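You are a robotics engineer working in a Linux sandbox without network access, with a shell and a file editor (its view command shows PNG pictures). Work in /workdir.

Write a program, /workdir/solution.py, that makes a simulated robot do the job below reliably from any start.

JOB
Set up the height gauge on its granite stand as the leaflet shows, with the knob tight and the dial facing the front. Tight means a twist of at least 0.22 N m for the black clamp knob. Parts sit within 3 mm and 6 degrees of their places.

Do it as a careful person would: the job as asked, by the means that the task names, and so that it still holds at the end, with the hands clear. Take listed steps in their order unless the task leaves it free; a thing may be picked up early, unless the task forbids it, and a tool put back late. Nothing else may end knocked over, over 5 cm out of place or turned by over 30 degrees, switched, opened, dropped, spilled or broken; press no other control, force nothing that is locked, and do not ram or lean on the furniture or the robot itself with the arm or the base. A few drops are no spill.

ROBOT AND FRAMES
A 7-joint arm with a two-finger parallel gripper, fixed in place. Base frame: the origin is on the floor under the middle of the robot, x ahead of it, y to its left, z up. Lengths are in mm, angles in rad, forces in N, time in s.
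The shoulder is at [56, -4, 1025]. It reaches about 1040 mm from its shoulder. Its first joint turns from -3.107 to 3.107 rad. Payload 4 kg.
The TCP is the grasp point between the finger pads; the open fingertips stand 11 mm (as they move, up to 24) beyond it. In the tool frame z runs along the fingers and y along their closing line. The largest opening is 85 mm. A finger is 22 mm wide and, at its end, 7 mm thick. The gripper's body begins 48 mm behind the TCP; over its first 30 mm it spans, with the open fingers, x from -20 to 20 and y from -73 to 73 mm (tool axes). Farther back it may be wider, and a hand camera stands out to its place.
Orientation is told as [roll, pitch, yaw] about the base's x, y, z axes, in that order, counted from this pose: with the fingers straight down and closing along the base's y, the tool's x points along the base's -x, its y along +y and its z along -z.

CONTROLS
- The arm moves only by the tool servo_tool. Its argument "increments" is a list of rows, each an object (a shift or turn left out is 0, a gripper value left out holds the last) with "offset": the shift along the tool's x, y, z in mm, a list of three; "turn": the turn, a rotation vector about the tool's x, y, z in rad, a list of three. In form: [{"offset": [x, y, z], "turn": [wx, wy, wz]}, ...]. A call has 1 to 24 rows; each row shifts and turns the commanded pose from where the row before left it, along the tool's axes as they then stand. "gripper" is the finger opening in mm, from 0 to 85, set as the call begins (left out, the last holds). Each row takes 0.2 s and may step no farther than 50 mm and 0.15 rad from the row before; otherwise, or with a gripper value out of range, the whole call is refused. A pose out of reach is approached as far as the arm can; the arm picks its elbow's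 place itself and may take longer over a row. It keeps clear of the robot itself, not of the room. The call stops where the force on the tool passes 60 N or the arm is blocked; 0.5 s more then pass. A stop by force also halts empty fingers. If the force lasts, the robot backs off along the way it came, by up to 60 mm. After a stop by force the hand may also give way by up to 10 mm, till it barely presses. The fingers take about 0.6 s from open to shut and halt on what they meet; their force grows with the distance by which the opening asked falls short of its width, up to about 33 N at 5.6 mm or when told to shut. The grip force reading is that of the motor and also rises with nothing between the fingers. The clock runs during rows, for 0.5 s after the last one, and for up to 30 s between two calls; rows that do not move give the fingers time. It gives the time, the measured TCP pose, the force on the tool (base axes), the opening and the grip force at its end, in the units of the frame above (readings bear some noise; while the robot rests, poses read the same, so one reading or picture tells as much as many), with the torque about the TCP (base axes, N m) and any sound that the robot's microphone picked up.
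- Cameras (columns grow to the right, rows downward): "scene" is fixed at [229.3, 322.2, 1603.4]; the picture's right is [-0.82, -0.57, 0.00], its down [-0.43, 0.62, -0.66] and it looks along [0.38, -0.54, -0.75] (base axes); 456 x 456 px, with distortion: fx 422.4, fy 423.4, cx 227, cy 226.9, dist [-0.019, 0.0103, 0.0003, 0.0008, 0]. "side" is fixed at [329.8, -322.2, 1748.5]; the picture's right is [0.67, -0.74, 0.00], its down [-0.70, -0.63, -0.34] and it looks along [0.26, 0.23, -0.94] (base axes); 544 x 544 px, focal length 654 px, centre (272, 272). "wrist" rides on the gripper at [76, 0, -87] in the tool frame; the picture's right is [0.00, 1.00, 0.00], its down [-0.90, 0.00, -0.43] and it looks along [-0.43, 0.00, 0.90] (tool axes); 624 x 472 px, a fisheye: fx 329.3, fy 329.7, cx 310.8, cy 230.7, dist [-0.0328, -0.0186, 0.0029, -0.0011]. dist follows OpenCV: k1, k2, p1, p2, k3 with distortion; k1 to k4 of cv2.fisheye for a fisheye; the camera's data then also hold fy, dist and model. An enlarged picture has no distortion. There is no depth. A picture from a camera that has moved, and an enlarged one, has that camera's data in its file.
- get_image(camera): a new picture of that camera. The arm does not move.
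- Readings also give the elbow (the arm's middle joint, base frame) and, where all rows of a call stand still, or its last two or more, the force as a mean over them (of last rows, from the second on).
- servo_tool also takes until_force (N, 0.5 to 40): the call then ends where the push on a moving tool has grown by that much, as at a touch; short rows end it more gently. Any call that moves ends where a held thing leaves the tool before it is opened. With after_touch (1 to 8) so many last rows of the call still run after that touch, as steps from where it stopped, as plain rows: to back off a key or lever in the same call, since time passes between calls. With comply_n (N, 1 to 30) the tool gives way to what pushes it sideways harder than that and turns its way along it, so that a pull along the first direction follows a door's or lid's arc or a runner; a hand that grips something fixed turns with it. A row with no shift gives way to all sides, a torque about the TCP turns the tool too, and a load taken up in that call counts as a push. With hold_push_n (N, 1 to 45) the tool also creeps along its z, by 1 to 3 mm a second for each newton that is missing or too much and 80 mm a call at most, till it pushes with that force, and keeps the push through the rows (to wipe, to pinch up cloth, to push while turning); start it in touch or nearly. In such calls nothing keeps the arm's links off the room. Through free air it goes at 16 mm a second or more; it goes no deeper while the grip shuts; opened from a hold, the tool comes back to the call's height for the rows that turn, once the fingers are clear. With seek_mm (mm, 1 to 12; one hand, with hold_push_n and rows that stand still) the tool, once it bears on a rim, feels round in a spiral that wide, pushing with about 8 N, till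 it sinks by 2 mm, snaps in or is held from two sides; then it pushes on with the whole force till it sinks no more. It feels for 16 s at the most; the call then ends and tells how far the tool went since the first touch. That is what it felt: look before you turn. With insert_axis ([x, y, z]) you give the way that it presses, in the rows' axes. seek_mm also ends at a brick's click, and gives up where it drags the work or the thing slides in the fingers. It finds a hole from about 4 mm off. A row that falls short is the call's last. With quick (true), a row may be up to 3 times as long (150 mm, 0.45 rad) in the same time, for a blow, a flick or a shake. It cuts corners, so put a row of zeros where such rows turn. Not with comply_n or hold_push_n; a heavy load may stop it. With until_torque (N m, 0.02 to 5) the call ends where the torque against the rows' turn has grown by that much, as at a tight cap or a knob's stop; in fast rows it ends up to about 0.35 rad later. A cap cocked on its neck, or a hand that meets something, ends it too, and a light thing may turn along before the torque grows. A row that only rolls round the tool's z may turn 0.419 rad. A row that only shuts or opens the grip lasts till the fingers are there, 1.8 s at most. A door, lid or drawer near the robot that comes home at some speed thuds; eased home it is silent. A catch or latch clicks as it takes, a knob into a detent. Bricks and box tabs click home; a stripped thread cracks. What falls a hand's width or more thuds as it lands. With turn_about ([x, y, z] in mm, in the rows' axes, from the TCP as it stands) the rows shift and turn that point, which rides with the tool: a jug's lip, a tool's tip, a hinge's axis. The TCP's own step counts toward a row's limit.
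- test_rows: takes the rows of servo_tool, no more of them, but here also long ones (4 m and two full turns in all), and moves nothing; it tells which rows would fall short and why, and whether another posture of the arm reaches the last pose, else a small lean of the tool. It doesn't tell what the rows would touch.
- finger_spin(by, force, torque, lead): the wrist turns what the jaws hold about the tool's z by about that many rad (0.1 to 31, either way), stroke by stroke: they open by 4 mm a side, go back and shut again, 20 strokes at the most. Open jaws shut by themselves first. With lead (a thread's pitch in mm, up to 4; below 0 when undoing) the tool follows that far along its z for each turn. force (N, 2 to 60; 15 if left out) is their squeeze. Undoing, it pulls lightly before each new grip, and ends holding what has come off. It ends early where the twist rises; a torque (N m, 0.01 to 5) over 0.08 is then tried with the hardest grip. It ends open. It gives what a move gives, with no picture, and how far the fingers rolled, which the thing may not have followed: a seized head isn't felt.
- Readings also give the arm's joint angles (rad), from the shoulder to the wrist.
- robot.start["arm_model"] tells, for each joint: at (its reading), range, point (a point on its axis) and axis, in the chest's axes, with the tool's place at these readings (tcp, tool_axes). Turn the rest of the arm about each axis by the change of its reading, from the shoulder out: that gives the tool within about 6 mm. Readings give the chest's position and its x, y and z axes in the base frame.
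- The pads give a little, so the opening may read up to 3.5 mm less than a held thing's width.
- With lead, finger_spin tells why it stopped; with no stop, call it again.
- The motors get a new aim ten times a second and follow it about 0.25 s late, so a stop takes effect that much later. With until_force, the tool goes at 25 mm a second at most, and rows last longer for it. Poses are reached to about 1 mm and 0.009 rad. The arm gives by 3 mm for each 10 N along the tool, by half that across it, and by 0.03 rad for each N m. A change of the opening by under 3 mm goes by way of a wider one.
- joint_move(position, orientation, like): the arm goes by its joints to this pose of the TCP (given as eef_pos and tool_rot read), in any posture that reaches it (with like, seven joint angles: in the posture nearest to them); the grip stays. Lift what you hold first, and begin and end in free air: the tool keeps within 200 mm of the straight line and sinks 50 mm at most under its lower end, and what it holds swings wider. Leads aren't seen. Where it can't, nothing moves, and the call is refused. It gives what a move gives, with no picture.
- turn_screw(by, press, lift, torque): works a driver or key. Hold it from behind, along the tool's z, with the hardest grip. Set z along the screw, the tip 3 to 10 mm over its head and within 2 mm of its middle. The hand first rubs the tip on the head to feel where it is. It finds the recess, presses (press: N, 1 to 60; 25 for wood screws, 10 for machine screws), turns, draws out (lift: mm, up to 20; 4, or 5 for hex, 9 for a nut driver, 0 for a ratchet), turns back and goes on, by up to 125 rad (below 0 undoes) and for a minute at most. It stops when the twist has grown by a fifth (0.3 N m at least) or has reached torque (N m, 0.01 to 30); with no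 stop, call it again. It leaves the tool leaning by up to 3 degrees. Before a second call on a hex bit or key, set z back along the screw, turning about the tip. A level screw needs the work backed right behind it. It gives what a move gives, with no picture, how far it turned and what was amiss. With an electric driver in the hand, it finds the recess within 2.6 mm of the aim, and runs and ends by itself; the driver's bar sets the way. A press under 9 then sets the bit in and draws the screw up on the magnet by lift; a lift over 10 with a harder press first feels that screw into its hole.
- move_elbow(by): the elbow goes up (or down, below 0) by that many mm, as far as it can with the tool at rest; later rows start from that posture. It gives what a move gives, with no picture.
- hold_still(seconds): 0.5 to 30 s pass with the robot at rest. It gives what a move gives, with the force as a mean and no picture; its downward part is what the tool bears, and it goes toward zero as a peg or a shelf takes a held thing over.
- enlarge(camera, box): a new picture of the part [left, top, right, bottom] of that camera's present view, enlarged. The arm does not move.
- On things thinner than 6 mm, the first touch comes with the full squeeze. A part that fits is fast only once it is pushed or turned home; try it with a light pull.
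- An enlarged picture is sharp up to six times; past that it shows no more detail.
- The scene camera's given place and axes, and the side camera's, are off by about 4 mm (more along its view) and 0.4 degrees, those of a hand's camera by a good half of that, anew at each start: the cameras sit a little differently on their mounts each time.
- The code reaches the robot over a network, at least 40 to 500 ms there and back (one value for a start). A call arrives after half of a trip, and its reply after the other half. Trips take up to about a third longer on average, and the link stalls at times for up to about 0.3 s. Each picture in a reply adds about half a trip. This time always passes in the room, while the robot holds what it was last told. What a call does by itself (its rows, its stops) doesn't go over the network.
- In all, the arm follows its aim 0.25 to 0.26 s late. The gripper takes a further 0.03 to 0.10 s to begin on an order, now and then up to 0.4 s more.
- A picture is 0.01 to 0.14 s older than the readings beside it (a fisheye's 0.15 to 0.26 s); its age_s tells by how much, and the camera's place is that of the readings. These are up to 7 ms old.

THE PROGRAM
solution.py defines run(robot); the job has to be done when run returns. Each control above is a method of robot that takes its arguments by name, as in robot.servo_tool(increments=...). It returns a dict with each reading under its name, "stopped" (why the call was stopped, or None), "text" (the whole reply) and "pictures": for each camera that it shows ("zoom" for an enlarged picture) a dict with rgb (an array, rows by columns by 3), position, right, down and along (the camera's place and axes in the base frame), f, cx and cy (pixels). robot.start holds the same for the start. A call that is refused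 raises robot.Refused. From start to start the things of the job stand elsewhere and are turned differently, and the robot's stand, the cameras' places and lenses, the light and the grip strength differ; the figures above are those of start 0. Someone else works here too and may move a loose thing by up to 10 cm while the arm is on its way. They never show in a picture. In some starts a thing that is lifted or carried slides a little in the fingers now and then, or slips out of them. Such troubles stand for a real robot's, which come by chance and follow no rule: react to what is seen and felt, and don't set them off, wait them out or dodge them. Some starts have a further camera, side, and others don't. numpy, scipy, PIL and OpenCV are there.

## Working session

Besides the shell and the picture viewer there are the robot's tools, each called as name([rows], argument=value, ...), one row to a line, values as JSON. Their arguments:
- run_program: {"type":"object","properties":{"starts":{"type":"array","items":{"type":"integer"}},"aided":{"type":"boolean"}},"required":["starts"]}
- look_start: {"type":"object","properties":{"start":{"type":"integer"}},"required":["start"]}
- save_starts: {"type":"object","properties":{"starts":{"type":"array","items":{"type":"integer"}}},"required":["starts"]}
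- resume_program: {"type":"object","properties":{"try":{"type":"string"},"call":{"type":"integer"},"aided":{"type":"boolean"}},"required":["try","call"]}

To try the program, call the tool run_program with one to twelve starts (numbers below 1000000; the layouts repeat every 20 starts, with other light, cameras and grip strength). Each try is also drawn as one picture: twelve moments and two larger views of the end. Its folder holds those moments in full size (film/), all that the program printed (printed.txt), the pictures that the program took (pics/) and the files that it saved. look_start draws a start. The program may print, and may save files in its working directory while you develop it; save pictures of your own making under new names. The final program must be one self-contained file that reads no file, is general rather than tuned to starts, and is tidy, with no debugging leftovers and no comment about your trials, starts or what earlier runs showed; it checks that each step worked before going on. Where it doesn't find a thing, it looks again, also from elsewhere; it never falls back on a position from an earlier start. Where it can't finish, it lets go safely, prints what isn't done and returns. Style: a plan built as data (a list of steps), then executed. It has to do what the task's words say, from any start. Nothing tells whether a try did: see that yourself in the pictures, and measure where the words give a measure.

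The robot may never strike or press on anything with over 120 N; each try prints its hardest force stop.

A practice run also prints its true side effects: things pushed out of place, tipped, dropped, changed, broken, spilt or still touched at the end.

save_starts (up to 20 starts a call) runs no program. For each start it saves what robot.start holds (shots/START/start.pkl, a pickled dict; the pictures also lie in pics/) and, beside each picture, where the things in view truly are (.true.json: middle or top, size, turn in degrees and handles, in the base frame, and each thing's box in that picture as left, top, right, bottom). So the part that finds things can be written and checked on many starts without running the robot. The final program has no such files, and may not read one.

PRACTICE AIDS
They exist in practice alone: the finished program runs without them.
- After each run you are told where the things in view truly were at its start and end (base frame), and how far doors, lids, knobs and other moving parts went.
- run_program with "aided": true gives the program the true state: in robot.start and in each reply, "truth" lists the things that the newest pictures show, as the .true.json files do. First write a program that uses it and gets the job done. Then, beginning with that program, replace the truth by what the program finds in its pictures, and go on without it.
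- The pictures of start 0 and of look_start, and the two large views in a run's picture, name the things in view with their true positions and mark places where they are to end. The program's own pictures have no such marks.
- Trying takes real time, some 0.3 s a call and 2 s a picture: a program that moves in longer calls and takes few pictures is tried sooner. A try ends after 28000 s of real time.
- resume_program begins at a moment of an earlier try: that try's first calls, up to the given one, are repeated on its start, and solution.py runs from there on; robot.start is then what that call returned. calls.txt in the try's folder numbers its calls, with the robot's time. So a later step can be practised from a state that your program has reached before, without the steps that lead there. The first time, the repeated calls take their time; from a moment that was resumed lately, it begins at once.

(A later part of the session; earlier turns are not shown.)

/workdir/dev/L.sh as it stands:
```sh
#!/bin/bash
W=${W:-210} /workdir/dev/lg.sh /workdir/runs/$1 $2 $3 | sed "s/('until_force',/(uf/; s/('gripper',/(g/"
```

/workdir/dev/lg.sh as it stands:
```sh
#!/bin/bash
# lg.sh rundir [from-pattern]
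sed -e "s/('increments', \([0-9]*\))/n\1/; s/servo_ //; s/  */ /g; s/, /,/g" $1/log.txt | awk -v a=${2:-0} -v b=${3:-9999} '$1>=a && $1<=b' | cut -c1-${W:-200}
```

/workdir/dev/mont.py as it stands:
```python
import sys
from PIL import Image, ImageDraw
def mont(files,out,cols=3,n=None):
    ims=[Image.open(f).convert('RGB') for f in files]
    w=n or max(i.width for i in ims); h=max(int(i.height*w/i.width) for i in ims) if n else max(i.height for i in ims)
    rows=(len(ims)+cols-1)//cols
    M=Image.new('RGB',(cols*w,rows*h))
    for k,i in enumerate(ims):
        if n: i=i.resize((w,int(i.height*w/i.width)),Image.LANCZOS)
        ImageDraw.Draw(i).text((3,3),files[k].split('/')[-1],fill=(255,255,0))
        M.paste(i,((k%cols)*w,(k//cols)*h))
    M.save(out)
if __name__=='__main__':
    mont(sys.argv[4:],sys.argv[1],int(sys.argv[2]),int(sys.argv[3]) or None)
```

run_program(starts=[67,68,71,77,79,80,84,92], aided=true)

```text
start 67: the program ran to its end; ended at 648 s after 258 calls; force stops 0; side effects: none; picture: runs/021_start67/film.png
truly, at the start (base frame, mm): granite gauge stand middle [570.0, -1.0, 831.0], turned -106.0 degrees; round anvil middle [583.0, 266.0, 752.0], turned -32.0 degrees; brass height sleeve middle [486.0, -181.0, 794.0], turned 76.0 degrees; blue gauge arm middle [396.0, 4.0, 752.0], turned 1.0 degrees; dial gauge middle [602.0, -162.0, 801.0], turned -108.0 degrees; black clamp knob middle [568.0, -271.0, 751.0], turned -132.0 degrees; anvil holder middle [470.0, 140.0, 747.0], turned -90.0 degrees; gauge holder middle [602.0, -162.0, 764.0], turned -108.0 degrees
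truly, at the end (base frame, mm): granite gauge stand middle [570.0, -1.0, 831.0], turned -106.0 degrees; round anvil middle [541.0, 7.0, 780.0], turned 59.0 degrees; brass height sleeve middle [603.0, -10.0, 832.0], turned 97.0 degrees; blue gauge arm middle [574.0, -2.0, 898.0], turned -106.0 degrees; dial gauge middle [541.0, 8.0, 923.0], turned -105.0 degrees; black clamp knob middle [603.0, -11.0, 921.0], turned -91.0 degrees; anvil holder middle [470.0, 140.0, 747.0], turned -90.0 degrees; gauge holder middle [602.0, -163.0, 764.0], turned -108.0 degrees
put the anvil into the socket: the fingers missed the round anvil
The height gauge is set up.

start 68: the program ran to its end; ended at 839 s after 353 calls; force stops 0; side effects: none; picture: runs/021_start68/film.png
truly, at the start (base frame, mm): granite gauge stand middle [639.0, 22.0, 831.0], turned 77.0 degrees; round anvil middle [507.0, 30.0, 752.0], turned 147.0 degrees; brass height sleeve middle [634.0, 190.0, 794.0], turned -36.0 degrees; blue gauge arm middle [488.0, -63.0, 752.0], turned -53.0 degrees; dial gauge middle [682.0, -190.0, 801.0], turned -78.0 degrees; black clamp knob middle [462.0, -205.0, 751.0], turned -84.0 degrees; gauge holder middle [682.0, -190.0, 764.0], turned -78.0 degrees
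truly, at the end (base frame, mm): granite gauge stand middle [639.0, 22.0, 831.0], turned 77.0 degrees; round anvil middle [668.0, 16.0, 780.0], turned 41.0 degrees; brass height sleeve middle [604.0, 29.0, 832.0], turned 109.0 degrees; blue gauge arm middle [634.0, 23.0, 898.0], turned 77.0 degrees; dial gauge middle [667.0, 15.0, 923.0], turned 77.0 degrees; black clamp knob middle [604.0, 30.0, 921.0], turned -87.0 degrees; anvil holder middle [520.0, 190.0, 747.0], turned -90.0 degrees
put the sleeve over the column: the brass sleeve slipped out of the fingers
put the sleeve over the column: the brass sleeve slipped out of the fingers
The height gauge is set up.

start 71: the program ran to its end; ended at 636 s after 251 calls; force stops 0; side effects: none; picture: runs/021_start71/film.png
truly, at the start (base frame, mm): granite gauge stand middle [671.0, -90.0, 831.0], turned 87.0 degrees; round anvil middle [541.0, -88.0, 752.0], turned 132.0 degrees; brass height sleeve middle [460.0, -159.0, 794.0], turned -151.0 degrees; blue gauge arm middle [443.0, 43.0, 752.0], turned 2.0 degrees; dial gauge middle [735.0, -222.0, 801.0], turned -92.0 degrees; black clamp knob middle [515.0, -311.0, 751.0], turned 10.0 degrees; anvil holder middle [520.0, 90.0, 747.0], turned -90.0 degrees; gauge holder middle [735.0, -222.0, 764.0], turned -92.0 degrees; leaflet middle [900.0, 0.0, 873.0], turned -85.0 degrees
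truly, at the end (base frame, mm): granite gauge stand middle [680.0, -3.0, 831.0], turned 87.0 degrees; round anvil middle [709.0, -5.0, 780.0], turned -169.0 degrees; brass height sleeve middle [644.0, -2.0, 832.0], turned -125.0 degrees; blue gauge arm middle [675.0, -3.0, 898.0], turned 86.0 degrees; dial gauge middle [709.0, -6.0, 923.0], turned 87.0 degrees; black clamp knob middle [645.0, -1.0, 921.0], turned 19.0 degrees; anvil holder middle [520.0, 90.0, 747.0], turned -90.0 degrees
measure the stand: the stand is not where it was
The height gauge is set up.

start 77: the program ran to its end; ended at 1723 s after 651 calls; force stops 0; side effects: none; picture: runs/021_start77/film.png
truly, at the start (base frame, mm): granite gauge stand middle [623.0, 7.0, 831.0], turned -99.0 degrees; round anvil middle [475.0, 44.0, 752.0], turned -18.0 degrees; brass height sleeve middle [607.0, 175.0, 794.0], turned 151.0 degrees; blue gauge arm middle [472.0, -204.0, 752.0], turned 155.0 degrees; dial gauge middle [657.0, -171.0, 801.0], turned -94.0 degrees; black clamp knob middle [732.0, -240.0, 751.0], turned -110.0 degrees; anvil holder middle [520.0, 140.0, 747.0], turned -90.0 degrees; blue hose plug middle [475.0, 394.0, 748.0], turned -176.0 degrees; green hose plug middle [525.0, 394.0, 748.0], turned -176.0 degrees; red hose plug middle [575.0, 394.0, 748.0], turned -176.0 degrees; yellow hose plug middle [625.0, 394.0, 748.0], turned -176.0 degrees
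truly, at the end (base frame, mm): granite gauge stand middle [623.0, 7.0, 831.0], turned -99.0 degrees; round anvil middle [557.0, -241.0, 752.0], turned 2.0 degrees; brass height sleeve middle [607.0, 175.0, 794.0], turned 151.0 degrees; blue gauge arm middle [472.0, -204.0, 752.0], turned 155.0 degrees; dial gauge middle [657.0, -171.0, 801.0], turned -94.0 degrees; black clamp knob middle [732.0, -240.0, 751.0], turned -110.0 degrees; gauge holder middle [657.0, -171.0, 764.0], turned -94.0 degrees; worn felt middle [590.0, -480.0, 752.0], turned -90.0 degrees; new felt middle [640.0, -630.0, 836.0], turned -90.0 degrees; steel flange middle [640.0, -630.0, 854.0], turned -90.0 degrees; brass hand nut middle [640.0, -630.0, 869.0], turned -90.0 degrees; anvil holder middle [522.0, 151.0, 747.0], turned -103.0 degrees
put the anvil into the socket: the round anvil slipped out of the fingers
put the anvil into the socket: the round anvil slipped out of the fingers
put the anvil into the socket: the round anvil does not come to sit right
put the anvil into the socket: the round anvil does not come to sit right
put the anvil into the socket: the round anvil does not come to sit right
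989, in slide
    if self.step_through([frame(vector * (i + 1) / count) @ aim for i in range(count)], until_force=force):
       ~~~~~~~~~~~~~~~~~^^^^^^^^^^^^^^^^^^^^^^^^^^^^^^^^^^^^^^^^^^^^^^^^^^^^^^^^^^^^^^^^^^^^^^^^^^^^^^^^^^
  File "solution.py", line 904, in step_through
    self.note(self.robot.servo_tool(increments=rows, **options))
              ~~~~~~~~~~~~~~~~~~~~~^^^^^^^^^^^^^^^^^^^^^^^^^^^^
  File "solution.py", line 1733, in g
    if _S['n'] > _S.get('cap', 650): raise SystemError('call cap')
                                     ^^^^^^^^^^^^^^^^^^^^^^^^^^^^^
SystemError: call cap

start 79: the program ran to its end; ended at 668 s after 277 calls; force stops 0; side effects: none; picture: runs/021_start79/film.png
truly, at the start (base frame, mm): granite gauge stand middle [589.0, -99.0, 831.0], turned -106.0 degrees; round anvil middle [520.0, 172.0, 752.0], turned -176.0 degrees; brass height sleeve middle [656.0, 37.0, 794.0], turned 127.0 degrees; blue gauge arm middle [431.0, -121.0, 752.0], turned -149.0 degrees; dial gauge middle [645.0, -280.0, 801.0], turned -107.0 degrees; black clamp knob middle [518.0, -285.0, 751.0], turned 153.0 degrees; anvil holder middle [470.0, 90.0, 747.0], turned -90.0 degrees; gauge holder middle [645.0, -280.0, 764.0], turned -107.0 degrees
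truly, at the end (base frame, mm): granite gauge stand middle [589.0, -99.0, 831.0], turned -106.0 degrees; round anvil middle [560.0, -91.0, 780.0], turned -82.0 degrees; brass height sleeve middle [622.0, -109.0, 832.0], turned 119.0 degrees; blue gauge arm middle [593.0, -100.0, 898.0], turned -106.0 degrees; dial gauge middle [560.0, -90.0, 923.0], turned -106.0 degrees; black clamp knob middle [622.0, -109.0, 921.0], turned 139.0 degrees; anvil holder middle [470.0, 90.0, 747.0], turned -90.0 degrees
put the anvil into the socket: the fingers missed the round anvil
The height gauge is set up.

start 80: the program ran to its end; ended at 744 s after 263 calls; force stops 0; side effects: none; picture: runs/021_start80/film.png
truly, at the start (base frame, mm): granite gauge stand middle [653.0, -102.0, 831.0], turned 103.0 degrees; round anvil middle [480.0, -69.0, 752.0], turned 65.0 degrees; brass height sleeve middle [470.0, -178.0, 794.0], turned -98.0 degrees; blue gauge arm middle [601.0, -366.0, 752.0], turned -96.0 degrees; dial gauge middle [717.0, -245.0, 801.0], turned 177.0 degrees; black clamp knob middle [533.0, -234.0, 751.0], turned -99.0 degrees
truly, at the end (base frame, mm): granite gauge stand middle [624.0, -27.0, 831.0], turned 102.0 degrees; round anvil middle [654.0, -21.0, 780.0], turned 129.0 degrees; brass height sleeve middle [591.0, -35.0, 832.0], turned -73.0 degrees; blue gauge arm middle [620.0, -28.0, 898.0], turned 101.0 degrees; dial gauge middle [654.0, -22.0, 923.0], turned 102.0 degrees; black clamp knob middle [590.0, -34.0, 921.0], turned -112.0 degrees; anvil holder middle [520.0, 90.0, 747.0], turned -90.0 degrees
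measure the stand: the stand is not where it was
The height gauge is set up.

start 84: the program ran to its end; ended at 1525 s after 590 calls; force stops 0; side effects: none; picture: runs/021_start84/film.png
truly, at the start (base frame, mm): granite gauge stand middle [658.0, -129.0, 831.0], turned -83.0 degrees; round anvil middle [697.0, 154.0, 752.0], turned 70.0 degrees; brass height sleeve middle [471.0, -65.0, 794.0], turned -39.0 degrees; blue gauge arm middle [538.0, -63.0, 752.0], turned -6.0 degrees; dial gauge middle [705.0, -314.0, 801.0], turned -101.0 degrees; black clamp knob middle [554.0, -268.0, 751.0], turned 6.0 degrees
truly, at the end (base frame, mm): granite gauge stand middle [658.0, -129.0, 831.0], turned -83.0 degrees; round anvil middle [511.0, -372.0, 752.0], turned -152.0 degrees; brass height sleeve middle [471.0, -65.0, 794.0], turned -39.0 degrees; blue gauge arm middle [538.0, -63.0, 752.0], turned -6.0 degrees; dial gauge middle [705.0, -314.0, 801.0], turned -101.0 degrees; black clamp knob middle [554.0, -268.0, 751.0], turned 6.0 degrees; worn felt middle [640.0, -580.0, 752.0], turned -90.0 degrees; gauge holder middle [705.0, -314.0, 764.0], turned -101.0 degrees; brass hand nut middle [690.0, -730.0, 869.0], turned -90.0 degrees; steel flange middle [690.0, -730.0, 854.0], turned -90.0 degrees; new felt middle [690.0, -730.0, 836.0], turned -90.0 degrees
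put the anvil into the socket: the round anvil slipped out of the fingers
put the anvil into the socket: the round anvil slipped out of the fingers
put the anvil into the socket: the round anvil slipped out of the fingers
put the anvil into the socket: the round anvil does not come to sit right
put the anvil into the socket: the round anvil slipped out of the fingers
put the anvil into the socket: the round anvil does not come to sit right
Not done: put the anvil into the socket; put the sleeve over the column; put the arm onto the column; screw the knob on tight; put the dial gauge into the arm, facing the front; take the hand away

start 92: the program ran to its end; ended at 1579 s after 651 calls; force stops 0; side effects: none; picture: runs/021_start92/film.png
truly, at the start (base frame, mm): granite gauge stand middle [501.0, -117.0, 831.0], turned 158.0 degrees; round anvil middle [357.0, -87.0, 752.0], turned -57.0 degrees; brass height sleeve middle [439.0, 169.0, 794.0], turned -6.0 degrees; blue gauge arm middle [643.0, -398.0, 752.0], turned -49.0 degrees; dial gauge middle [638.0, -195.0, 749.0], turned -174.0 degrees; black clamp knob middle [396.0, -307.0, 751.0], turned -90.0 degrees; gauge holder middle [597.0, -286.0, 764.0], turned -81.0 degrees
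truly, at the end (base frame, mm): granite gauge stand middle [561.0, -50.0, 831.0], turned 159.0 degrees; round anvil middle [572.0, -22.0, 780.0], turned -22.0 degrees; brass height sleeve middle [548.0, -83.0, 832.0], turned -31.0 degrees; blue gauge arm middle [560.0, -54.0, 897.0], turned 159.0 degrees; dial gauge middle [638.0, -195.0, 749.0], turned -174.0 degrees; black clamp knob middle [556.0, -43.0, 920.0], turned -49.0 degrees; blue hose plug middle [375.0, 294.0, 748.0], turned -176.0 degrees; green hose plug middle [425.0, 294.0, 748.0], turned -176.0 degrees; anvil holder middle [420.0, 40.0, 747.0], turned -90.0 degrees; red hose plug middle [475.0, 294.0, 748.0], turned -176.0 degrees; yellow hose plug middle [525.0, 294.0, 748.0], turned -176.0 degrees
measure the stand: the stand is not where it was
put the arm onto the column: the blue arm slipped out of the fingers
put the arm onto the column: the blue arm slipped out of the fingers
screw the knob on tight: the black knob slipped out of the fingers
screw the knob on tight: a move was stopped: stopped in row 9: the arm was blocked (hand on something outside); the commanded pose is now the measured one
screw the knob on tight: the black knob is not found
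screw the knob on tight: a move was stopped: stopped in row 9: the arm was blocked (hand on something outside); the commanded pose is now the measured one
solution.py", line 1333, in search
    overview = self.overview(lookout)
  File "solution.py", line 1253, in overview
    overview = Overview(self.camera.whole(), self.bench.height)
                        ~~~~~~~~~~~~~~~~~^^
  File "solution.py", line 1044, in whole
    return self.view(self.robot.get_image(camera="wrist")["pictures"]["wrist"])
                     ~~~~~~~~~~~~~~~~~~~~^^^^^^^^^^^^^^^^
  File "solution.py", line 1733, in g
    if _S['n'] > _S.get('cap', 650): raise SystemError('call cap')
                                     ^^^^^^^^^^^^^^^^^^^^^^^^^^^^^
SystemError: call cap
```

```bash
cd /workdir; grep -a "PRINT\|plan_move\|recognise round\|>> put_down\|lower\|fit round\|FAILED\|is_seated F" runs/021_start77/log.txt | grep -av ">> plan\|>> lower" | tr -s ' ' | cut -c1-190 | head -50
```

```text
 12 14.7 recognise round anvil 1 share 1.00 merit 5.27 [475.35 46.5 748.83] yaw -0.4 tilt 5.3 | true [475.0, 44.0, 752.0] -18.0 0 cpu 1.1
 35 70.2 >> fit round anvil
 38 77.4 fit round anvil 0.92 n 237 [473.88 43.81 752.32] yaw -0.4 tilt 0.0 | true [475.0, 44.0, 752.0] -18.0 0
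 38 77.4 << is_seated False [ -12.44 -122.3 -28.05] [ 0.07 -0.04 98.87] cpu 0.0
 38 77.4 << plan_move cost 1.00 w 42 pick [473.88 43.81 774.82 -0. 0. 3.26] [420.45 0. 0.52 0.02] to 0.0 [592.63 11.86 780.22] yaw -99.3 tilt 0.1 cpu 0.6
 42 82.8 fit round anvil 0.93 n 237 [473.97 43.73 752.31] yaw 37.0 tilt 0.0 | true [475.0, 44.0, 752.0] -18.0 0
 51 96.9 PRINT put the anvil into the socket: the round anvil slipped out of the fingers
 54 102.1 >> fit round anvil
 58 109.8 FIT FAILED round anvil 0.09 n 22 [592.63 11.86 780.22] yaw -99.3 tilt 0.1 | true [493.0, 97.0, 752.0] 42.0 180
 68 130.2 recognise round anvil 2 share 0.86 merit 3.16 [491.24 97.26 751.62] yaw 175.7 tilt 178.1 | true [493.0, 97.0, 752.0] 42.0 180 cpu 4.3
 68 130.2 << is_seated False [ -68.04 -114.18 -4.72] [-131.49 120.5 1.73] cpu 0.0
 68 130.2 << plan_move cost 30.64 w 42 pick [488.29 90.04 765.7 0.74 -0.28 1.26] [371.57 1.47 0.79 -0.16] to None [450. -12. 761.05] yaw 90.0 tilt 90.0 cpu 19.0
 72 159.4 fit round anvil 0.84 n 132 [491.97 96.47 752.21] yaw 161.3 tilt 180.0 | true [493.0, 97.0, 752.0] 42.0 180
 77 168.2 PRINT put the anvil into the socket: the round anvil slipped out of the fingers
 80 174.0 >> fit round anvil
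 92 198.9 recognise round anvil 2 share 0.78 merit 3.70 [488.69 96.17 751.61] yaw -175.0 tilt 178.2 | true [490.0, 96.0, 752.0] 51.0 180 cpu 4.3
 92 198.9 << is_seated False [ -66.83 -116.27 -4.73] [-140.82 109.55 -1.25] cpu 0.0
 92 198.9 << plan_move cost 29.85 w 42 pick [485.67 86.64 764.78 0.85 -0.26 1.29] [388.01 1.38 0.91 -0.15] to None [450. 12. 761.05] yaw 90.0 tilt 90.0 cpu 19.0
 96 228.3 fit round anvil 0.84 n 132 [488.76 94.73 752.1 ] yaw 103.5 tilt 180.0 | true [490.0, 96.0, 752.0] 51.0 180
102 237.4 >> put_down
113 263.4 recognise round anvil 2 share 0.75 merit 3.55 [487.74 96.08 751.76] yaw -173.6 tilt 178.5 | true [489.0, 96.0, 752.0] 51.0 180 cpu 4.1
113 263.4 << is_seated False [ -66.53 -117.2 -4.58] [-142.28 107.98 -0.88] cpu 0.0
113 263.4 << plan_move cost 30.40 w 42 pick [484.13 89.47 765.98 0.68 -0.36 1.11] [341.48 1.68 0.76 -0.08] to None [450. 12. 761.05] yaw 90.0 tilt 90.0 cpu 18.2
117 291.1 fit round anvil 0.84 n 132 [488.12 95.43 752.28] yaw 108.4 tilt 180.0 | true [489.0, 96.0, 752.0] 51.0 180
123 300.0 >> put_down
140 337.5 recognise round anvil 2 share 0.79 merit 3.89 [ 558.47 -238.64 751.59] yaw -175.9 tilt 178.2 | true [560.0, -239.0, 752.0] 78.0 180 cpu 2.1
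140 337.5 << is_seated False [252.59 6.26 -4.76] [-139.86 110.48 0.9 ] cpu 0.0
140 337.5 << plan_move cost 32.15 w 42 pick [ 557.95 -246.2 765.79 0.77 -0.03 1.56] [672.89 0.56 1.59 -0.67] to None [ 558. -240. 761.05] yaw 90.0 tilt 90.0 cpu 19.3
144 365.9 fit round anvil 0.82 n 131 [ 559.33 -239.11 752.2 ] yaw 149.0 tilt 180.0 | true [560.0, -239.0, 752.0] 78.0 180
151 375.0 >> put_down
165 401.5 recognise round anvil 2 share 0.74 merit 3.57 [ 558.58 -238.42 751.87] yaw 179.0 tilt 178.2 | true [560.0, -239.0, 752.0] 80.0 180 cpu 5.6
165 401.5 << is_seated False [252.23 6.4 -4.47] [-134.63 116.62 0.02] cpu 0.0
165 401.5 << plan_move cost 30.66 w 42 pick [ 556.83 -250.76 763.54 1.02 -0.14 4.61] [697.43 0.73 1.8 2.42] to None [ 558. -240. 761.05] yaw -120.0 tilt 90.0 cpu 18.8
171 441.8 fit round anvil 0.75 n 128 [ 559.44 -236.95 748.88] yaw 128.1 tilt 179.8 | true [560.0, -239.0, 752.0] 80.0 180
179 451.9 >> put_down
195 483.9 recognise round anvil 2 share 0.74 merit 3.59 [ 555.63 -240.72 751.92] yaw 173.1 tilt 178.1 | true [557.0, -241.0, 752.0] 72.0 180 cpu 5.2
195 483.9 << is_seated False [255.02 3.82 -4.43] [-128.53 123.32 0.58] cpu 0.0
195 483.9 << plan_move cost 31.49 w 42 pick [ 552.34 -252.82 763.51 1. -0.26 4.49] [671.59 0.78 1.66 2.46] to None [ 558. -240. 761.05] yaw -120.0 tilt 90.0 cpu 17.4
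201 522.1 fit round anvil 0.68 n 115 [ 556.13 -241.48 752.03] yaw 136.3 tilt 180.0 | true [557.0, -241.0, 752.0] 72.0 180
208 531.2 >> put_down
224 562.3 recognise round anvil 2 share 0.74 merit 3.56 [ 555.31 -240.5 751.67] yaw -177.9 tilt 178.1 | true [557.0, -241.0, 752.0] 71.0 180 cpu 5.6
224 562.3 << is_seated False [254.87 3.44 -4.68] [-137.71 112.87 0.63] cpu 0.0
224 562.3 << plan_move cost 30.97 w 42 pick [ 553.12 -252.84 763.27 1.02 -0.17 4.58] [690.81 0.74 1.76 2.44] to None [ 558. -240. 761.05] yaw -120.0 tilt 90.0 cpu 19.4
230 603.1 fit round anvil 0.70 n 119 [ 555.67 -241.4 752.01] yaw 141.5 tilt 180.0 | true [557.0, -241.0, 752.0] 71.0 180
237 612.0 >> put_down
244 624.4 PRINT put the anvil into the socket: the round anvil does not come to sit right
247 635.0 >> fit round anvil
254 649.3 recognise round anvil 2 share 0.73 merit 3.53 [ 556.15 -240.91 751.62] yaw -180.0 tilt 178.1 | true [558.0, -241.0, 752.0] 66.0 180 cpu 6.1
254 649.3 << is_seated False [255.1 4.35 -4.73] [-135.64 115.33 0.39] cpu 0.0
254 649.3 << plan_move cost 31.60 w 42 pick [ 552.73 -252.96 763.22 0.99 -0.27 4.48] [669.63 0.78 1.65 2.46] to None [ 558. -240. 761.05] yaw -120.0 tilt 90.0 cpu 18.2
```

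```bash
cd /workdir && W=150 dev/L.sh 021_start77 96 106; W=150 dev/L.sh 021_start77 117 128;  W=150 dev/L.sh 021_start77 171 183; ls runs/021_start77 | grep "load.jpg" | head -12 | tr '\n' ' '
```

```text
 96 228.3 fit round anvil 0.84 n 132 [488.76 94.73 752.1 ] yaw 103.5 tilt 180.0 | true [490.0,96.0,752.0] 51.0 180
 97 229.9 . n3 p [477.2,53.8,788.5] F [-0.1,-0.4,0.6] T [0.04,0.01,0.02] w 60.4 
 97 229.9 settled in 0 from [ 0.37 -0.57 -0.84] to [ 0.37 -0.57 -0.84] [-0.16 0.19 -0.08] aim off [-0.37 0.57 0.84]
 98 232.8 . n11 (uf6) p [486.2,84.9,765.0] F [0.7,0.0,-0.2] T [-0.02,-0.01,0.0] w 60.4 
 98 232.8 settled in 0 from [0.37 0.09 0. ] to [0.37 0.09 0. ] [-0.16 0.19 -0.08] aim off [-0.37 -0.09 -0. ]
 99 234.4 . n3 (g0.0) p [486.2,84.5,765.2] F [-0.4,1.3,0.0] T [-0.03,-0.01,0.0] w 41.5 
 99 234.4 >> lift
100 236.3 . n6 (uf15) p [485.6,83.7,786.5] F [-0.6,-0.1,-2.5] T [-0.02,0.0,0.0] w 41.5 
102 237.4 load 0.84 n 108 change [-0.12 0.24 0.07] [ 0.01 -0. -0.02] [488.17 93.93 774.54] yaw 103.4 tilt 179.5 | true [489.0,95.0,774.0] 51.0 180
102 237.4 >> put_down
102 237.4 >> hover
102 237.4 >> let_go
103 242.5 . n20 (uf3) p [485.5,84.4,765.2] F [-0.1,-0.8,-0.7] T [-0.07,-0.04,0.03] w 41.5 STOP
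103 242.5 >> release
104 243.9 . n3 (g59.5) p [485.2,85.3,765.3] F [0.8,-0.6,0.1] T [-0.03,-0.03,0.02] w 60.1 
105 245.6 . n5 p [473.3,42.9,800.1] F [0.0,-0.3,-0.2] T [0.02,0.0,-0.01] w 60.1 
105 245.6 >> find round anvil
105 245.6 >> examine round anvil
106 249.8 . n17 p [492.9,72.3,845.1] F [0.0,-0.2,-0.4] T [0.05,0.0,-0.02] w 60.1 
117 291.1 fit round anvil 0.84 n 132 [488.12 95.43 752.28] yaw 108.4 tilt 180.0 | true [489.0,96.0,752.0] 51.0 180
118 292.7 . n3 p [472.7,63.8,794.5] F [-0.2,-0.2,0.1] T [0.03,0.01,-0.01] w 60.1 
118 292.7 settled in 0 from [ 0.75 0.62 -0.13] to [ 0.75 0.62 -0.13] [ 0.27 -0.13 -0.18] aim off [-0.75 -0.62 0.13]
119 295.4 . n10 (uf6) p [484.1,88.8,765.6] F [-0.1,0.0,0.3] T [-0.02,0.01,-0.02] w 60.1 
119 295.4 settled in 0 from [-0.53 0.33 -0.76] to [-0.53 0.33 -0.76] [ 0.23 -0.2 -0.38] aim off [ 0.53 -0.33 0.76]
120 297.0 . n3 (g0.0) p [484.4,88.8,765.9] F [-0.2,-0.1,-0.2] T [-0.02,-0.02,-0.01] w 41.5 
120 297.0 >> lift
121 298.8 . n6 (uf15) p [484.1,88.6,790.7] F [0.1,1.0,-1.1] T [-0.04,-0.02,-0.01] w 41.5 
123 300.0 load 0.93 n 128 change [-0.17 0.19 -0.24] [-0.02 0.31 0.02] [487.52 96.08 776.96] yaw 108.0 tilt 179.9 | true [488.0,96.0,776.0] 51.0 180
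123 300.0 >> put_down
123 300.0 >> hover
124 304.2 . n9 p [484.6,88.9,860.8] F [0.2,0.2,-2.5] T [0.01,-0.01,-0.04] w 41.5 
125 308.0 . n16 p [522.4,-79.5,859.5] F [0.5,-0.4,-1.4] T [-0.03,-0.06,-0.03] w 41.5 
126 311.8 . n16 p [559.5,-247.3,859.9] F [-0.1,-0.6,-1.5] T [-0.03,-0.02,0.05] w 41.5 
127 313.9 . n7 p [558.3,-248.1,802.7] F [-0.1,-0.1,-1.9] T [-0.02,0.0,0.02] w 41.5 
171 441.8 fit round anvil 0.75 n 128 [ 559.44 -236.95 748.88] yaw 128.1 tilt 179.8 | true [560.0,-239.0,752.0] 80.0 180
172 443.6 . n4 p [551.4,-283.7,782.9] F [0.4,-0.9,-0.5] T [0.0,0.02,0.01] w 59.7 
173 444.5 . n1 p [554.6,-283.8,780.0] F [-0.5,0.1,0.5] T [0.01,-0.02,-0.02] w 59.7 
173 444.5 settled in 1 from [-2.43 0.2 2.51] to [ 0.77 0.1 -0.39] [ 0.25 0.03 -0.23] aim off [ 1.17 -0.26 -1.62]
174 447.3 . n11 (uf6) p [559.1,-250.0,759.2] F [0.4,0.8,-0.5] T [-0.01,0.01,-0.02] w 59.7 
175 448.1 . n1 p [557.8,-249.8,759.5] F [0.2,-0.7,0.4] T [0.01,-0.01,0.0] w 59.7 
175 448.1 settled in 1 from [ 1.16 -0.45 -1.1 ] to [-0.14 -0.25 -0.8 ] [ 0.25 -0. -0.28] aim off [ 1.41 0.34 -0.57]
176 449.6 . n3 (g0.0) p [557.9,-250.5,760.5] F [-0.6,1.3,1.8] T [0.02,0.0,-0.03] w 41.9 
176 449.6 >> lift
177 450.8 . n3 (uf15) p [558.8,-249.5,769.6] F [0.3,0.1,-2.2] T [-0.02,-0.02,0.0] w 41.9 
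179 451.9 load 0.85 n 137 change [0.52 0.23 0.05] [-0.01 0.05 -0.01] [ 559.85 -236.68 757.46] yaw 127.9 tilt 179.9 | true [560.0,-238.0,761.0] 80.0 18
179 451.9 >> put_down
179 451.9 >> hover
180 455.1 . n6 p [558.2,-248.9,804.4] F [0.1,0.0,-2.5] T [-0.03,0.01,-0.01] w 41.9 
181 457.2 . n7 p [552.7,-252.2,800.9] F [0.2,0.8,-1.5] T [-0.07,0.0,-0.04] w 41.9 
183 458.4 load 0.85 n 137 change [ 0.04 0. -0.05] [-0. 0.02 -0.01] [ 555.62 -239.98 789.58] yaw -179.8 tilt 179.9 | true [556.0,-241.0,793.0] 72.0 180
f049_anvil_load.jpg f102_anvil_load.jpg f123_anvil_load.jpg f129_anvil_load.jpg f151_anvil_load.jpg f154_anvil_load.jpg f179_anvil_load.jpg f183_anvil_load.jpg f208_anvil_load.jpg f212_anvil_load.jpg f237_anvil_load.jpg f240_anvil_load.jpg 
```

```bash
cd /workdir && grep -a "PRINT\|plan_move\|recognise round\|>> put_down\|lower\| load \|FAILED" runs/021_start84/log.txt | grep -av ">> plan\|>> lower" | tr -s ' ' | cut -c1-170 | head -30
```

```text
 12 14.2 recognise round anvil 1 share 0.83 merit 4.20 [696.28 156.12 749.31] yaw -4.8 tilt 1.5 | true [697.0, 154.0, 752.0] 70.0 0 cpu 1.0
 39 87.1 << plan_move cost 0.97 w 42 pick [697.13 154.59 774.33 0. -0. 3.4 ] [658.08 0. 1.12 0.02] to 0.0 [ 627.87 -132.63 780.05] yaw -82.2 tilt 0.0 cpu 0.6
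 49 101.9 load 0.86 n 220 change [-0.43 0.47 -0.21] [0.08 0.13 0. ] [696.34 154.5 760.09] yaw -149.8 tilt 0.5 | true [697.0, 154.0, 760.0] 70.0 0
 50 106.3 PRINT put the anvil into the socket: the round anvil slipped out of the fingers
 64 137.8 recognise round anvil 2 share 0.75 merit 3.63 [727.09 92.42 751.23] yaw -177.7 tilt 178.8 | true [727.0, 92.0, 752.0] 0.0 180 cpu 6.1
 64 137.8 << plan_move cost 31.48 w 42 pick [723.18 102.21 763.97 -0.87 -0.34 1.92] [667.09 0.96 1.32 -2.18] to None [666. 24. 760.93] yaw -60.0 tilt 90.0 cpu 17.9
 75 179.4 load 0.91 n 148 change [-2.04 0.4 4.3 ] [-0.16 0.66 -0.11] [727.35 91.81 756.03] yaw 155.9 tilt 179.4 | true [727.0, 92.0, 760.0] 0.0 180
 75 179.4 >> put_down
 82 202.8 load 0.89 n 144 change [-0.05 0.07 -0.09] [ 0. -0.03 0.01] [ 508.25 -371.25 791.29] yaw -179.9 tilt 179.8 | true [508.0, -372.0, 795.0] 129.0 179
 94 231.0 recognise round anvil 2 share 0.83 merit 4.12 [ 508.3 -371.39 751.32] yaw -180.0 tilt 178.3 | true [509.0, -372.0, 752.0] 129.0 180 cpu 2.3
 94 231.0 << plan_move cost 25.39 w 42 pick [ 504.49 -378.07 765.47 0.68 -0.37 1.12] [664.7 0.65 1.48 -0.77] to None [ 510. -372. 760.93] yaw -120.0 tilt 90.0 cpu 16.3
107 269.1 load 0.88 n 123 change [-0.3 0.58 0.21] [-0.07 0.16 0.07] [ 508.65 -372.46 760.45] yaw 138.0 tilt 179.6 | true [509.0, -372.0, 760.0] 129.0 180
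107 269.1 >> put_down
110 273.6 load 0.91 n 126 change [-0.11 0.02 0.15] [-0.04 0.08 0.04] [ 509.95 -371.74 790.41] yaw -179.7 tilt 179.9 | true [510.0, -372.0, 790.0] 126.0 180
121 298.6 recognise round anvil 2 share 0.82 merit 4.05 [ 510.52 -370.95 751.88] yaw -180.0 tilt 178.3 | true [511.0, -371.0, 752.0] 126.0 180 cpu 2.0
121 298.6 << plan_move cost 25.28 w 42 pick [ 508.21 -378.17 766.08 0.74 -0.22 1.32] [702.11 0.57 1.7 -0.75] to None [ 510. -372. 760.93] yaw -120.0 tilt 90.0 cpu 15.4
131 333.1 load 0.88 n 130 change [-0.32 0.41 0.34] [-0.01 0.24 0.02] [ 510.44 -371.37 760.6 ] yaw 134.9 tilt 179.9 | true [510.0, -372.0, 760.0] 126.0 180
131 333.1 >> put_down
136 342.4 load 0.91 n 127 change [-0.11 0.06 0.11] [-0.06 0.1 0.06] [ 510.74 -372.12 789.83] yaw -180.0 tilt 179.9 | true [511.0, -373.0, 790.0] 111.0 180
147 367.4 recognise round anvil 2 share 0.81 merit 3.98 [ 510.12 -372.82 751.72] yaw -173.4 tilt 178.4 | true [511.0, -374.0, 752.0] 111.0 180 cpu 2.1
147 367.4 << plan_move cost 25.28 w 42 pick [ 506.39 -379.43 765.91 0.68 -0.37 1.11] [666.36 0.65 1.49 -0.78] to None [ 510. -372. 760.93] yaw -120.0 tilt 90.0 cpu 15.5
159 403.3 load 0.92 n 126 change [-0.62 0.43 -0.09] [-0.07 0.22 0.07] [ 510.79 -373.22 760.93] yaw 123.3 tilt 179.6 | true [511.0, -374.0, 760.0] 111.0 180
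159 403.3 >> put_down
162 407.9 load 0.94 n 128 change [-0.08 -0.04 0.09] [-0.06 0.09 0.06] [ 509.95 -372.98 789.68] yaw -179.9 tilt 179.5 | true [510.0, -374.0, 789.0] 108.0 179
173 432.6 recognise round anvil 2 share 0.80 merit 3.93 [ 510.19 -373.54 751.75] yaw 179.9 tilt 178.3 | true [510.0, -374.0, 752.0] 108.0 179 cpu 1.9
173 432.6 << plan_move cost 25.17 w 42 pick [ 507.61 -380.57 766. 0.72 -0.25 1.27] [695.19 0.58 1.65 -0.77] to None [ 510. -372. 760.93] yaw -120.0 tilt 90.0 cpu 15.2
183 465.9 load 0.92 n 136 change [-0.7 0.36 -0.09] [-0.07 0.28 0.07] [ 510.84 -373.44 759.34] yaw 117.0 tilt 179.6 | true [511.0, -374.0, 759.0] 108.0 180
183 465.9 >> put_down
184 470.0 PRINT put the anvil into the socket: the round anvil slipped out of the fingers
198 500.3 recognise round anvil 2 share 0.81 merit 3.48 [ 524.69 -378.26 751.76] yaw 175.2 tilt 178.2 | true [525.0, -379.0, 752.0] 107.0 180 cpu 1.8
```

```bash
cd /workdir && python dev/mont.py pics/m.png 3 520 runs/021_start77/f171_anvil_fit.jpg runs/021_start77/f201_anvil_fit.jpg runs/021_start77/f096_anvil_fit.jpg runs/021_start84/f075_anvil_load.jpg runs/021_start77/f179_anvil_load.jpg runs/021_start77/f123_anvil_load.jpg; grep -a "PRINT\|plan_move\|recognise bl\|>> put_down\|lower\|FAILED\|>> search\|>> overview" runs/021_start92/log.txt | grep -av ">> plan\|>> lower" | tr -s ' ' | cut -c1-170 | sed -n 1,70p | awk '$1>200' | head -30
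```

```text
206 394.2 << plan_move cost 0.05 w 34 pick [ 395.42 -306.74 767.52 -0. -0. 2.33] [457.71 0. 0.59 -0.08] to 0.0 [548.54 -82.61 928.11] yaw 158.7 tilt 0.1 cpu 0.3
224 420.2 !! lower Trouble('the black knob slipped out of the fingers')
224 420.2 PRINT screw the knob on tight: the black knob slipped out of the fingers
226 423.1 >> search black knob
230 427.2 FIT FAILED black knob 0.06 n 9 [548.49 -82.76 928. ] yaw 158.8 tilt 0.1 | true [556.0, -43.0, 920.0] -49.0 2
239 442.8 recognise black knob 2 share 0.30 merit 0.81 [277.06 -72.62 750.05] yaw -77.5 tilt 82.5 | true [556.0, -43.0, 920.0] -49.0 2 cpu 4.8
245 460.2 recognise black knob 2 share 0.27 merit 0.72 [279.9 -9.24 754.82] yaw 2.8 tilt 86.9 | true [556.0, -43.0, 920.0] -49.0 2 cpu 4.8
255 489.1 recognise black knob 2 share 0.47 merit 1.79 [655.53 339.37 737.62] yaw 43.6 tilt 116.9 | true [556.0, -43.0, 920.0] -49.0 2 cpu 4.7
262 508.2 recognise black knob 2 share 0.23 merit 0.58 [286.68 28.34 748.13] yaw -108.6 tilt 83.8 | true [556.0, -43.0, 920.0] -49.0 2 cpu 4.4
273 539.7 recognise black knob 2 share 0.22 merit 0.55 [ 507.99 -578.36 752.37] yaw -7.6 tilt 87.9 | true [556.0, -43.0, 920.0] -49.0 2 cpu 4.5
281 565.9 recognise black knob 2 share 0.23 merit 0.60 [ 501.97 -577.73 769.25] yaw 35.2 tilt 54.9 | true [556.0, -43.0, 920.0] -49.0 2 cpu 4.8
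292 598.7 recognise black knob 2 share 0.31 merit 0.80 [677.24 424.32 724.58] yaw -3.0 tilt 33.0 | true [556.0, -43.0, 920.0] -49.0 2 cpu 4.9
293 606.1 PRINT screw the knob on tight: a move was stopped: stopped in row 9: the arm was blocked (hand on something outside); the commanded pose is now the measured one
294 608.5 >> search black knob
299 618.5 FIT FAILED black knob 0.09 n 13 [548.49 -82.76 928. ] yaw 158.8 tilt 0.1 | true [556.0, -43.0, 920.0] -49.0 2
308 634.3 recognise black knob 2 share 0.21 merit 0.49 [287.75 -9.58 765.12] yaw -99.9 tilt 85.4 | true [556.0, -43.0, 920.0] -49.0 2 cpu 4.9
314 650.9 recognise black knob 2 share 0.29 merit 0.76 [281.19 -69.72 756.91] yaw -84.0 tilt 88.8 | true [556.0, -43.0, 920.0] -49.0 2 cpu 4.7
325 681.2 recognise black knob 2 share 0.46 merit 1.71 [654.52 337.16 742.03] yaw 123.7 tilt 117.2 | true [556.0, -43.0, 920.0] -49.0 2 cpu 4.9
332 700.5 recognise black knob 2 share 0.26 merit 0.65 [275.17 39.83 746.62] yaw -8.7 tilt 90.1 | true [556.0, -43.0, 920.0] -49.0 2 cpu 4.7
343 732.2 recognise black knob 2 share 0.23 merit 0.61 [ 501.5 -575.53 770.05] yaw -2.7 tilt 57.6 | true [556.0, -43.0, 920.0] -49.0 2 cpu 4.5
351 758.3 recognise black knob 2 share 0.24 merit 0.62 [ 507.7 -577.53 752.67] yaw -78.3 tilt 88.7 | true [556.0, -43.0, 920.0] -49.0 2 cpu 4.7
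363 791.4 recognise black knob 2 share 0.00 merit 0.00 None cpu 0.1
370 806.2 recognise black knob 2 share 0.30 merit 0.78 [675.73 411.32 744.14] yaw 152.5 tilt 152.1 | true [556.0, -43.0, 920.0] -49.0 2 cpu 4.3
383 842.5 recognise black knob 2 share 0.30 merit 0.82 [ 721.45 -125.13 754.9 ] yaw 6.3 tilt 10.0 | true [556.0, -43.0, 920.0] -49.0 2 cpu 5.0
391 870.5 recognise black knob 2 share 0.32 merit 0.82 [ 712.69 -191.77 774.05] yaw 35.0 tilt 116.0 | true [556.0, -43.0, 920.0] -49.0 2 cpu 5.0
402 899.4 recognise black knob 2 share 0.24 merit 0.61 [659.47 529.9 727.79] yaw -128.3 tilt 45.9 | true [556.0, -43.0, 920.0] -49.0 2 cpu 4.9
409 918.7 recognise black knob 2 share 0.30 merit 0.82 [675.87 455.09 763.87] yaw 80.5 tilt 38.9 | true [556.0, -43.0, 920.0] -49.0 2 cpu 4.9
420 945.7 recognise black knob 2 share 0.24 merit 0.60 [ 277.21 -107.81 749.37] yaw -67.1 tilt 82.4 | true [556.0, -43.0, 920.0] -49.0 2 cpu 4.4
428 966.0 recognise black knob 2 share 0.29 merit 0.75 [ 292.22 -116.18 783.13] yaw -73.8 tilt 96.8 | true [556.0, -43.0, 920.0] -49.0 2 cpu 4.5
437 987.4 recognise black knob 2 share 0.26 merit 0.68 [289.62 83.52 758.72] yaw 117.5 tilt 78.9 | true [556.0, -43.0, 920.0] -49.0 2 cpu 4.1
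```

View /workdir/pics/m.png

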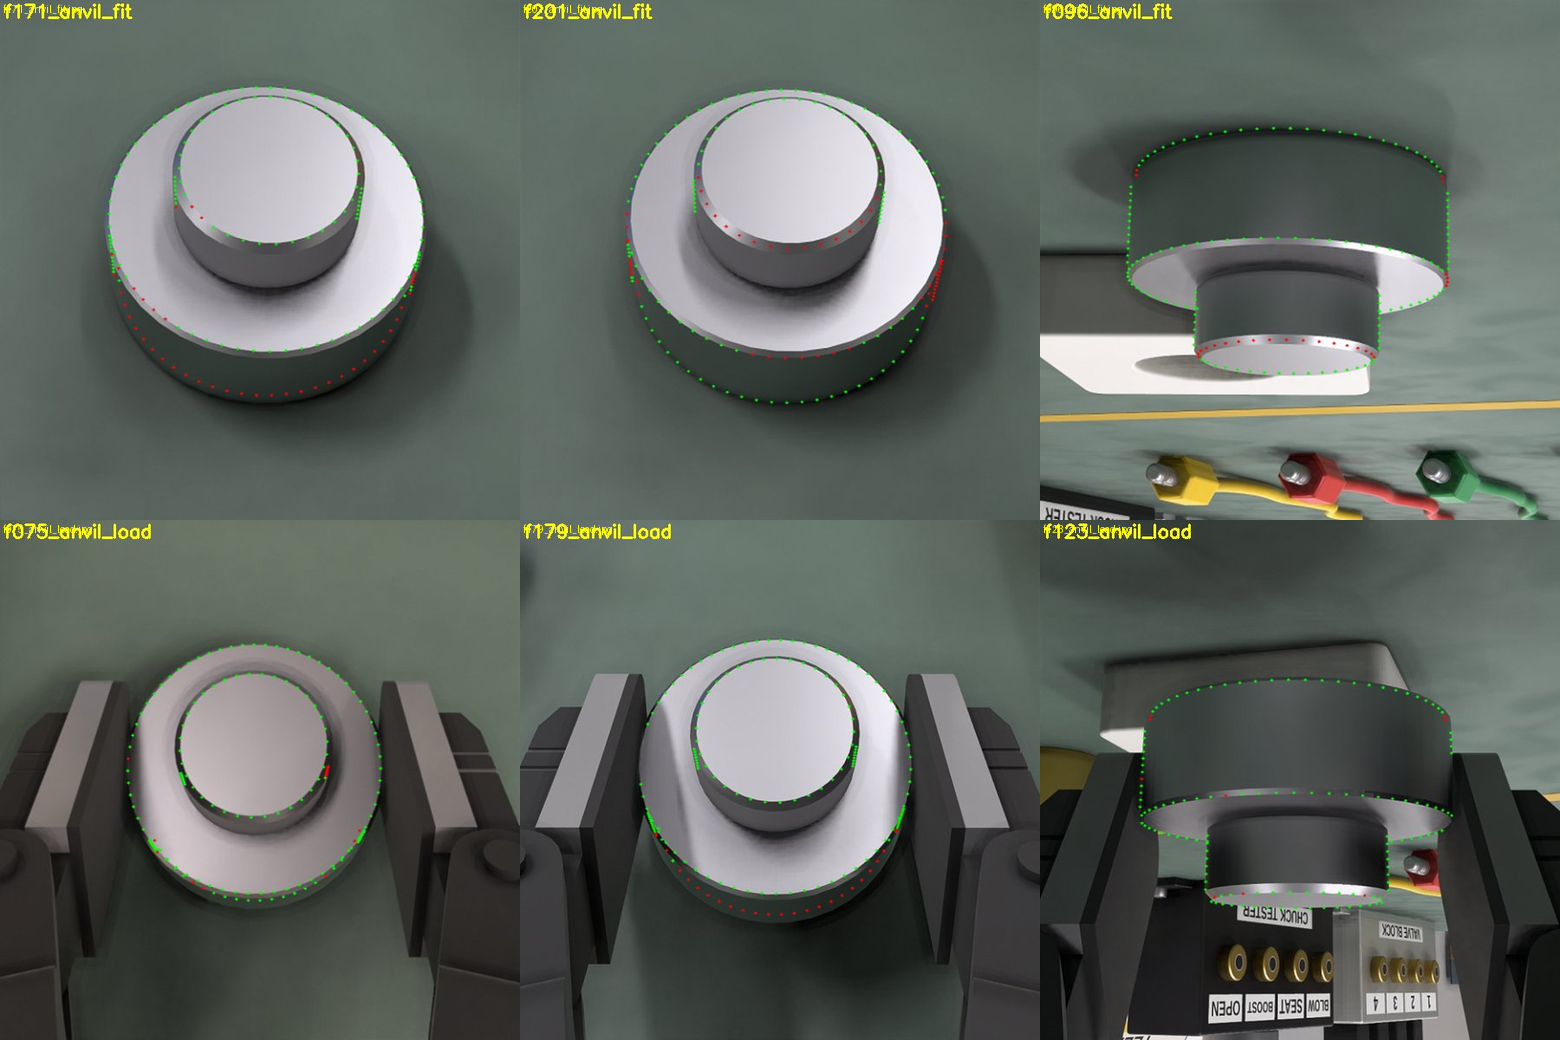

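```bash
cd /workdir && W=150 dev/L.sh 021_start92 214 231; W=150 dev/L.sh 021_start92 286 294; grep -a "blocked" runs/021_start92/log.txt | grep -a TEXT | cut -c1-40; ls runs/021_start92/film | tr '\n' ' '; ls runs/021_start92/pics | sed -n 1,400p | grep -v json | grep wrist | tr '\n' ' '
```

```text
214 405.7 . n2 (uf15) p [395.9,-306.8,776.4] F [-0.3,1.0,3.0] T [0.02,0.02,-0.03] w 32.8 
216 406.8 load 0.90 n 115 change [0.02 0.36 8.39] [-0.07 -0. -0. ] [ 395.9 -306.81 750.57] yaw 133.2 tilt 0.3 | true [396.0,-307.0,751.0] -91.0 0
216 406.8 >> insert black knob 0.0
216 406.8 >> hover
217 410.3 . n11 p [395.9,-307.0,880.5] F [-0.3,0.5,0.6] T [0.01,-0.03,-0.01] w 32.8 
218 413.9 . n15 p [476.6,-188.5,939.7] F [-0.3,0.3,-0.6] T [0.04,0.0,-0.01] w 32.8 
219 417.0 . n13 p [549.0,-82.0,993.9] F [1.0,-0.6,0.4] T [0.01,0.02,0.01] w 32.8 
221 418.1 load 0.90 n 121 change [-0.23 -0.04 2.56] [ 0.01 -0.23 0. ] [548.78 -82.45 965.72] yaw 158.4 tilt 0.2 | true [549.0,-83.0,966.0] -51.0 0
222 418.1 fit granite stand 0.92 n 70 [561.05 -50.27 830.24] yaw 158.8 tilt 0.1 | true [561.0,-50.0,831.0] 159.0 0
222 418.1 >> lower black knob 12
223 419.5 . n1 p [548.8,-82.3,997.7] F [0.0,0.8,-0.2] T [-0.02,0.02,0.0] w 22.1 
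223 419.5 settled in 1 from [ 0.1 0.09 -4.04] to [ 0.1 0.09 -0.24] [-0.07 0.07 -0.42] aim off [-0.31 0.01 1.12]
224 420.2 . n9 (uf6) p [548.9,-82.4,997.8] F [-0.4,0.2,-0.1] T [0.01,0.04,-0.03] w 0.0 STOP
224 420.2 TEXT {} stopped in row 1: the held thing left the tool; the commanded pose is now the measured one
224 420.2 !! lower Trouble('the black knob slipped out of the fingers')
224 420.2 PRINT screw the knob on tight: the black knob slipped out of the fingers
224 420.2 >> recover
224 420.2 >> release
225 421.6 . n3 (g18.0) p [548.9,-82.4,997.8] F [0.1,0.8,-0.1] T [-0.01,0.03,-0.02] w 18.0 
226 423.1 . n5 p [547.6,-81.7,1052.7] F [0.2,0.3,0.4] T [0.02,-0.02,0.03] w 18.0 
226 423.1 >> tighten
226 423.1 >> fit black knob
226 423.1 >> find black knob
226 423.1 >> search black knob
227 424.5 . n4 p [547.9,-82.5,1069.7] F [0.5,-0.2,0.3] T [-0.01,0.01,-0.02] w 18.0 
227 424.5 >> has_dropped_in black knob
228 426.1 . n5 p [546.5,-81.9,1012.9] F [0.5,-0.4,0.3] T [-0.02,0.02,0.01] w 18.0 
230 427.2 FIT FAILED black knob 0.06 n 9 [548.49 -82.76 928. ] yaw 158.8 tilt 0.1 | true [556.0,-43.0,920.0] -49.0 2
231 430.0 . n10 p [518.6,-76.3,1088.8] F [1.1,-0.3,0.0] T [0.03,-0.03,0.01] w 18.0 
286 586.5 . n17 p [650.8,350.2,870.9] F [-0.3,0.6,0.8] T [0.0,-0.01,-0.04] w 18.0 
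289 592.7 . n21 p [649.7,354.3,870.4] F [-0.1,-0.9,0.0] T [0.0,0.01,0.0] w 18.0 
290 597.6 . n21 p [647.8,357.0,871.2] F [0.0,-0.2,-0.3] T [-0.01,-0.01,0.02] w 18.0 
292 598.7 recognise black knob 2 share 0.31 merit 0.80 [677.24 424.32 724.58] yaw -3.0 tilt 33.0 | true [556.0,-43.0,920.0] -49.0 2 cpu 4.9
292 598.7 >> examine black knob
293 606.1 . n10 p [635.6,406.4,865.8] F [-1.2,2.5,0.0] T [-0.18,-0.12,-0.09] w 18.0 STOP
293 606.1 TEXT {'stops so far': 1} stopped in row 9: the arm was blocked (hand on something outside); the commanded pose is n
293 606.1 !! examine Trouble('a move was stopped: stopped in row 9: the arm was blocked (hand on something outside); the commanded pose is now the mea
293 606.1 PRINT screw the knob on tight: a move was stopped: stopped in row 9: the arm was blocked (hand on something outside); the commanded pose is 
293 606.1 >> recover
294 608.5 . n9 p [638.5,401.6,998.5] F [0.5,0.2,-0.4] T [-0.03,-0.02,0.0] w 18.0 
294 608.5 TEXT {'stops so far': 1} 
294 608.5 >> tighten
294 608.5 >> fit black knob
294 608.5 >> find black knob
294 608.5 >> search black knob
293  606.1    TEXT {'stops so far': 1} s
513 1197.7    TEXT {'stops so far': 2} s
00_0s.png 01_55s.png 02_94s.png 03_156s.png 04_249s.png 05_358s.png 06_560s.png 07_742s.png 08_918s.png 09_1127s.png 10_1323s.png 11_1579s.png 000_wrist.png 007_wrist.png 021_wrist.png 025_wrist.png 043_wrist.png 171_wrist.png 200_wrist.png 272_wrist.png 289_wrist.png 307_wrist.png 329_wrist.png 347_wrist.png 365_wrist.png 383_wrist.png 404_wrist.png 424_wrist.png 447_wrist.png 466_wrist.png 485_wrist.png 507_wrist.png 523_wrist.png 541_wrist.png 562_wrist.png 580_wrist.png 596_wrist.png 613_wrist.png 634_wrist.png 655_wrist.png 677_wrist.png 696_wrist.png 
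```

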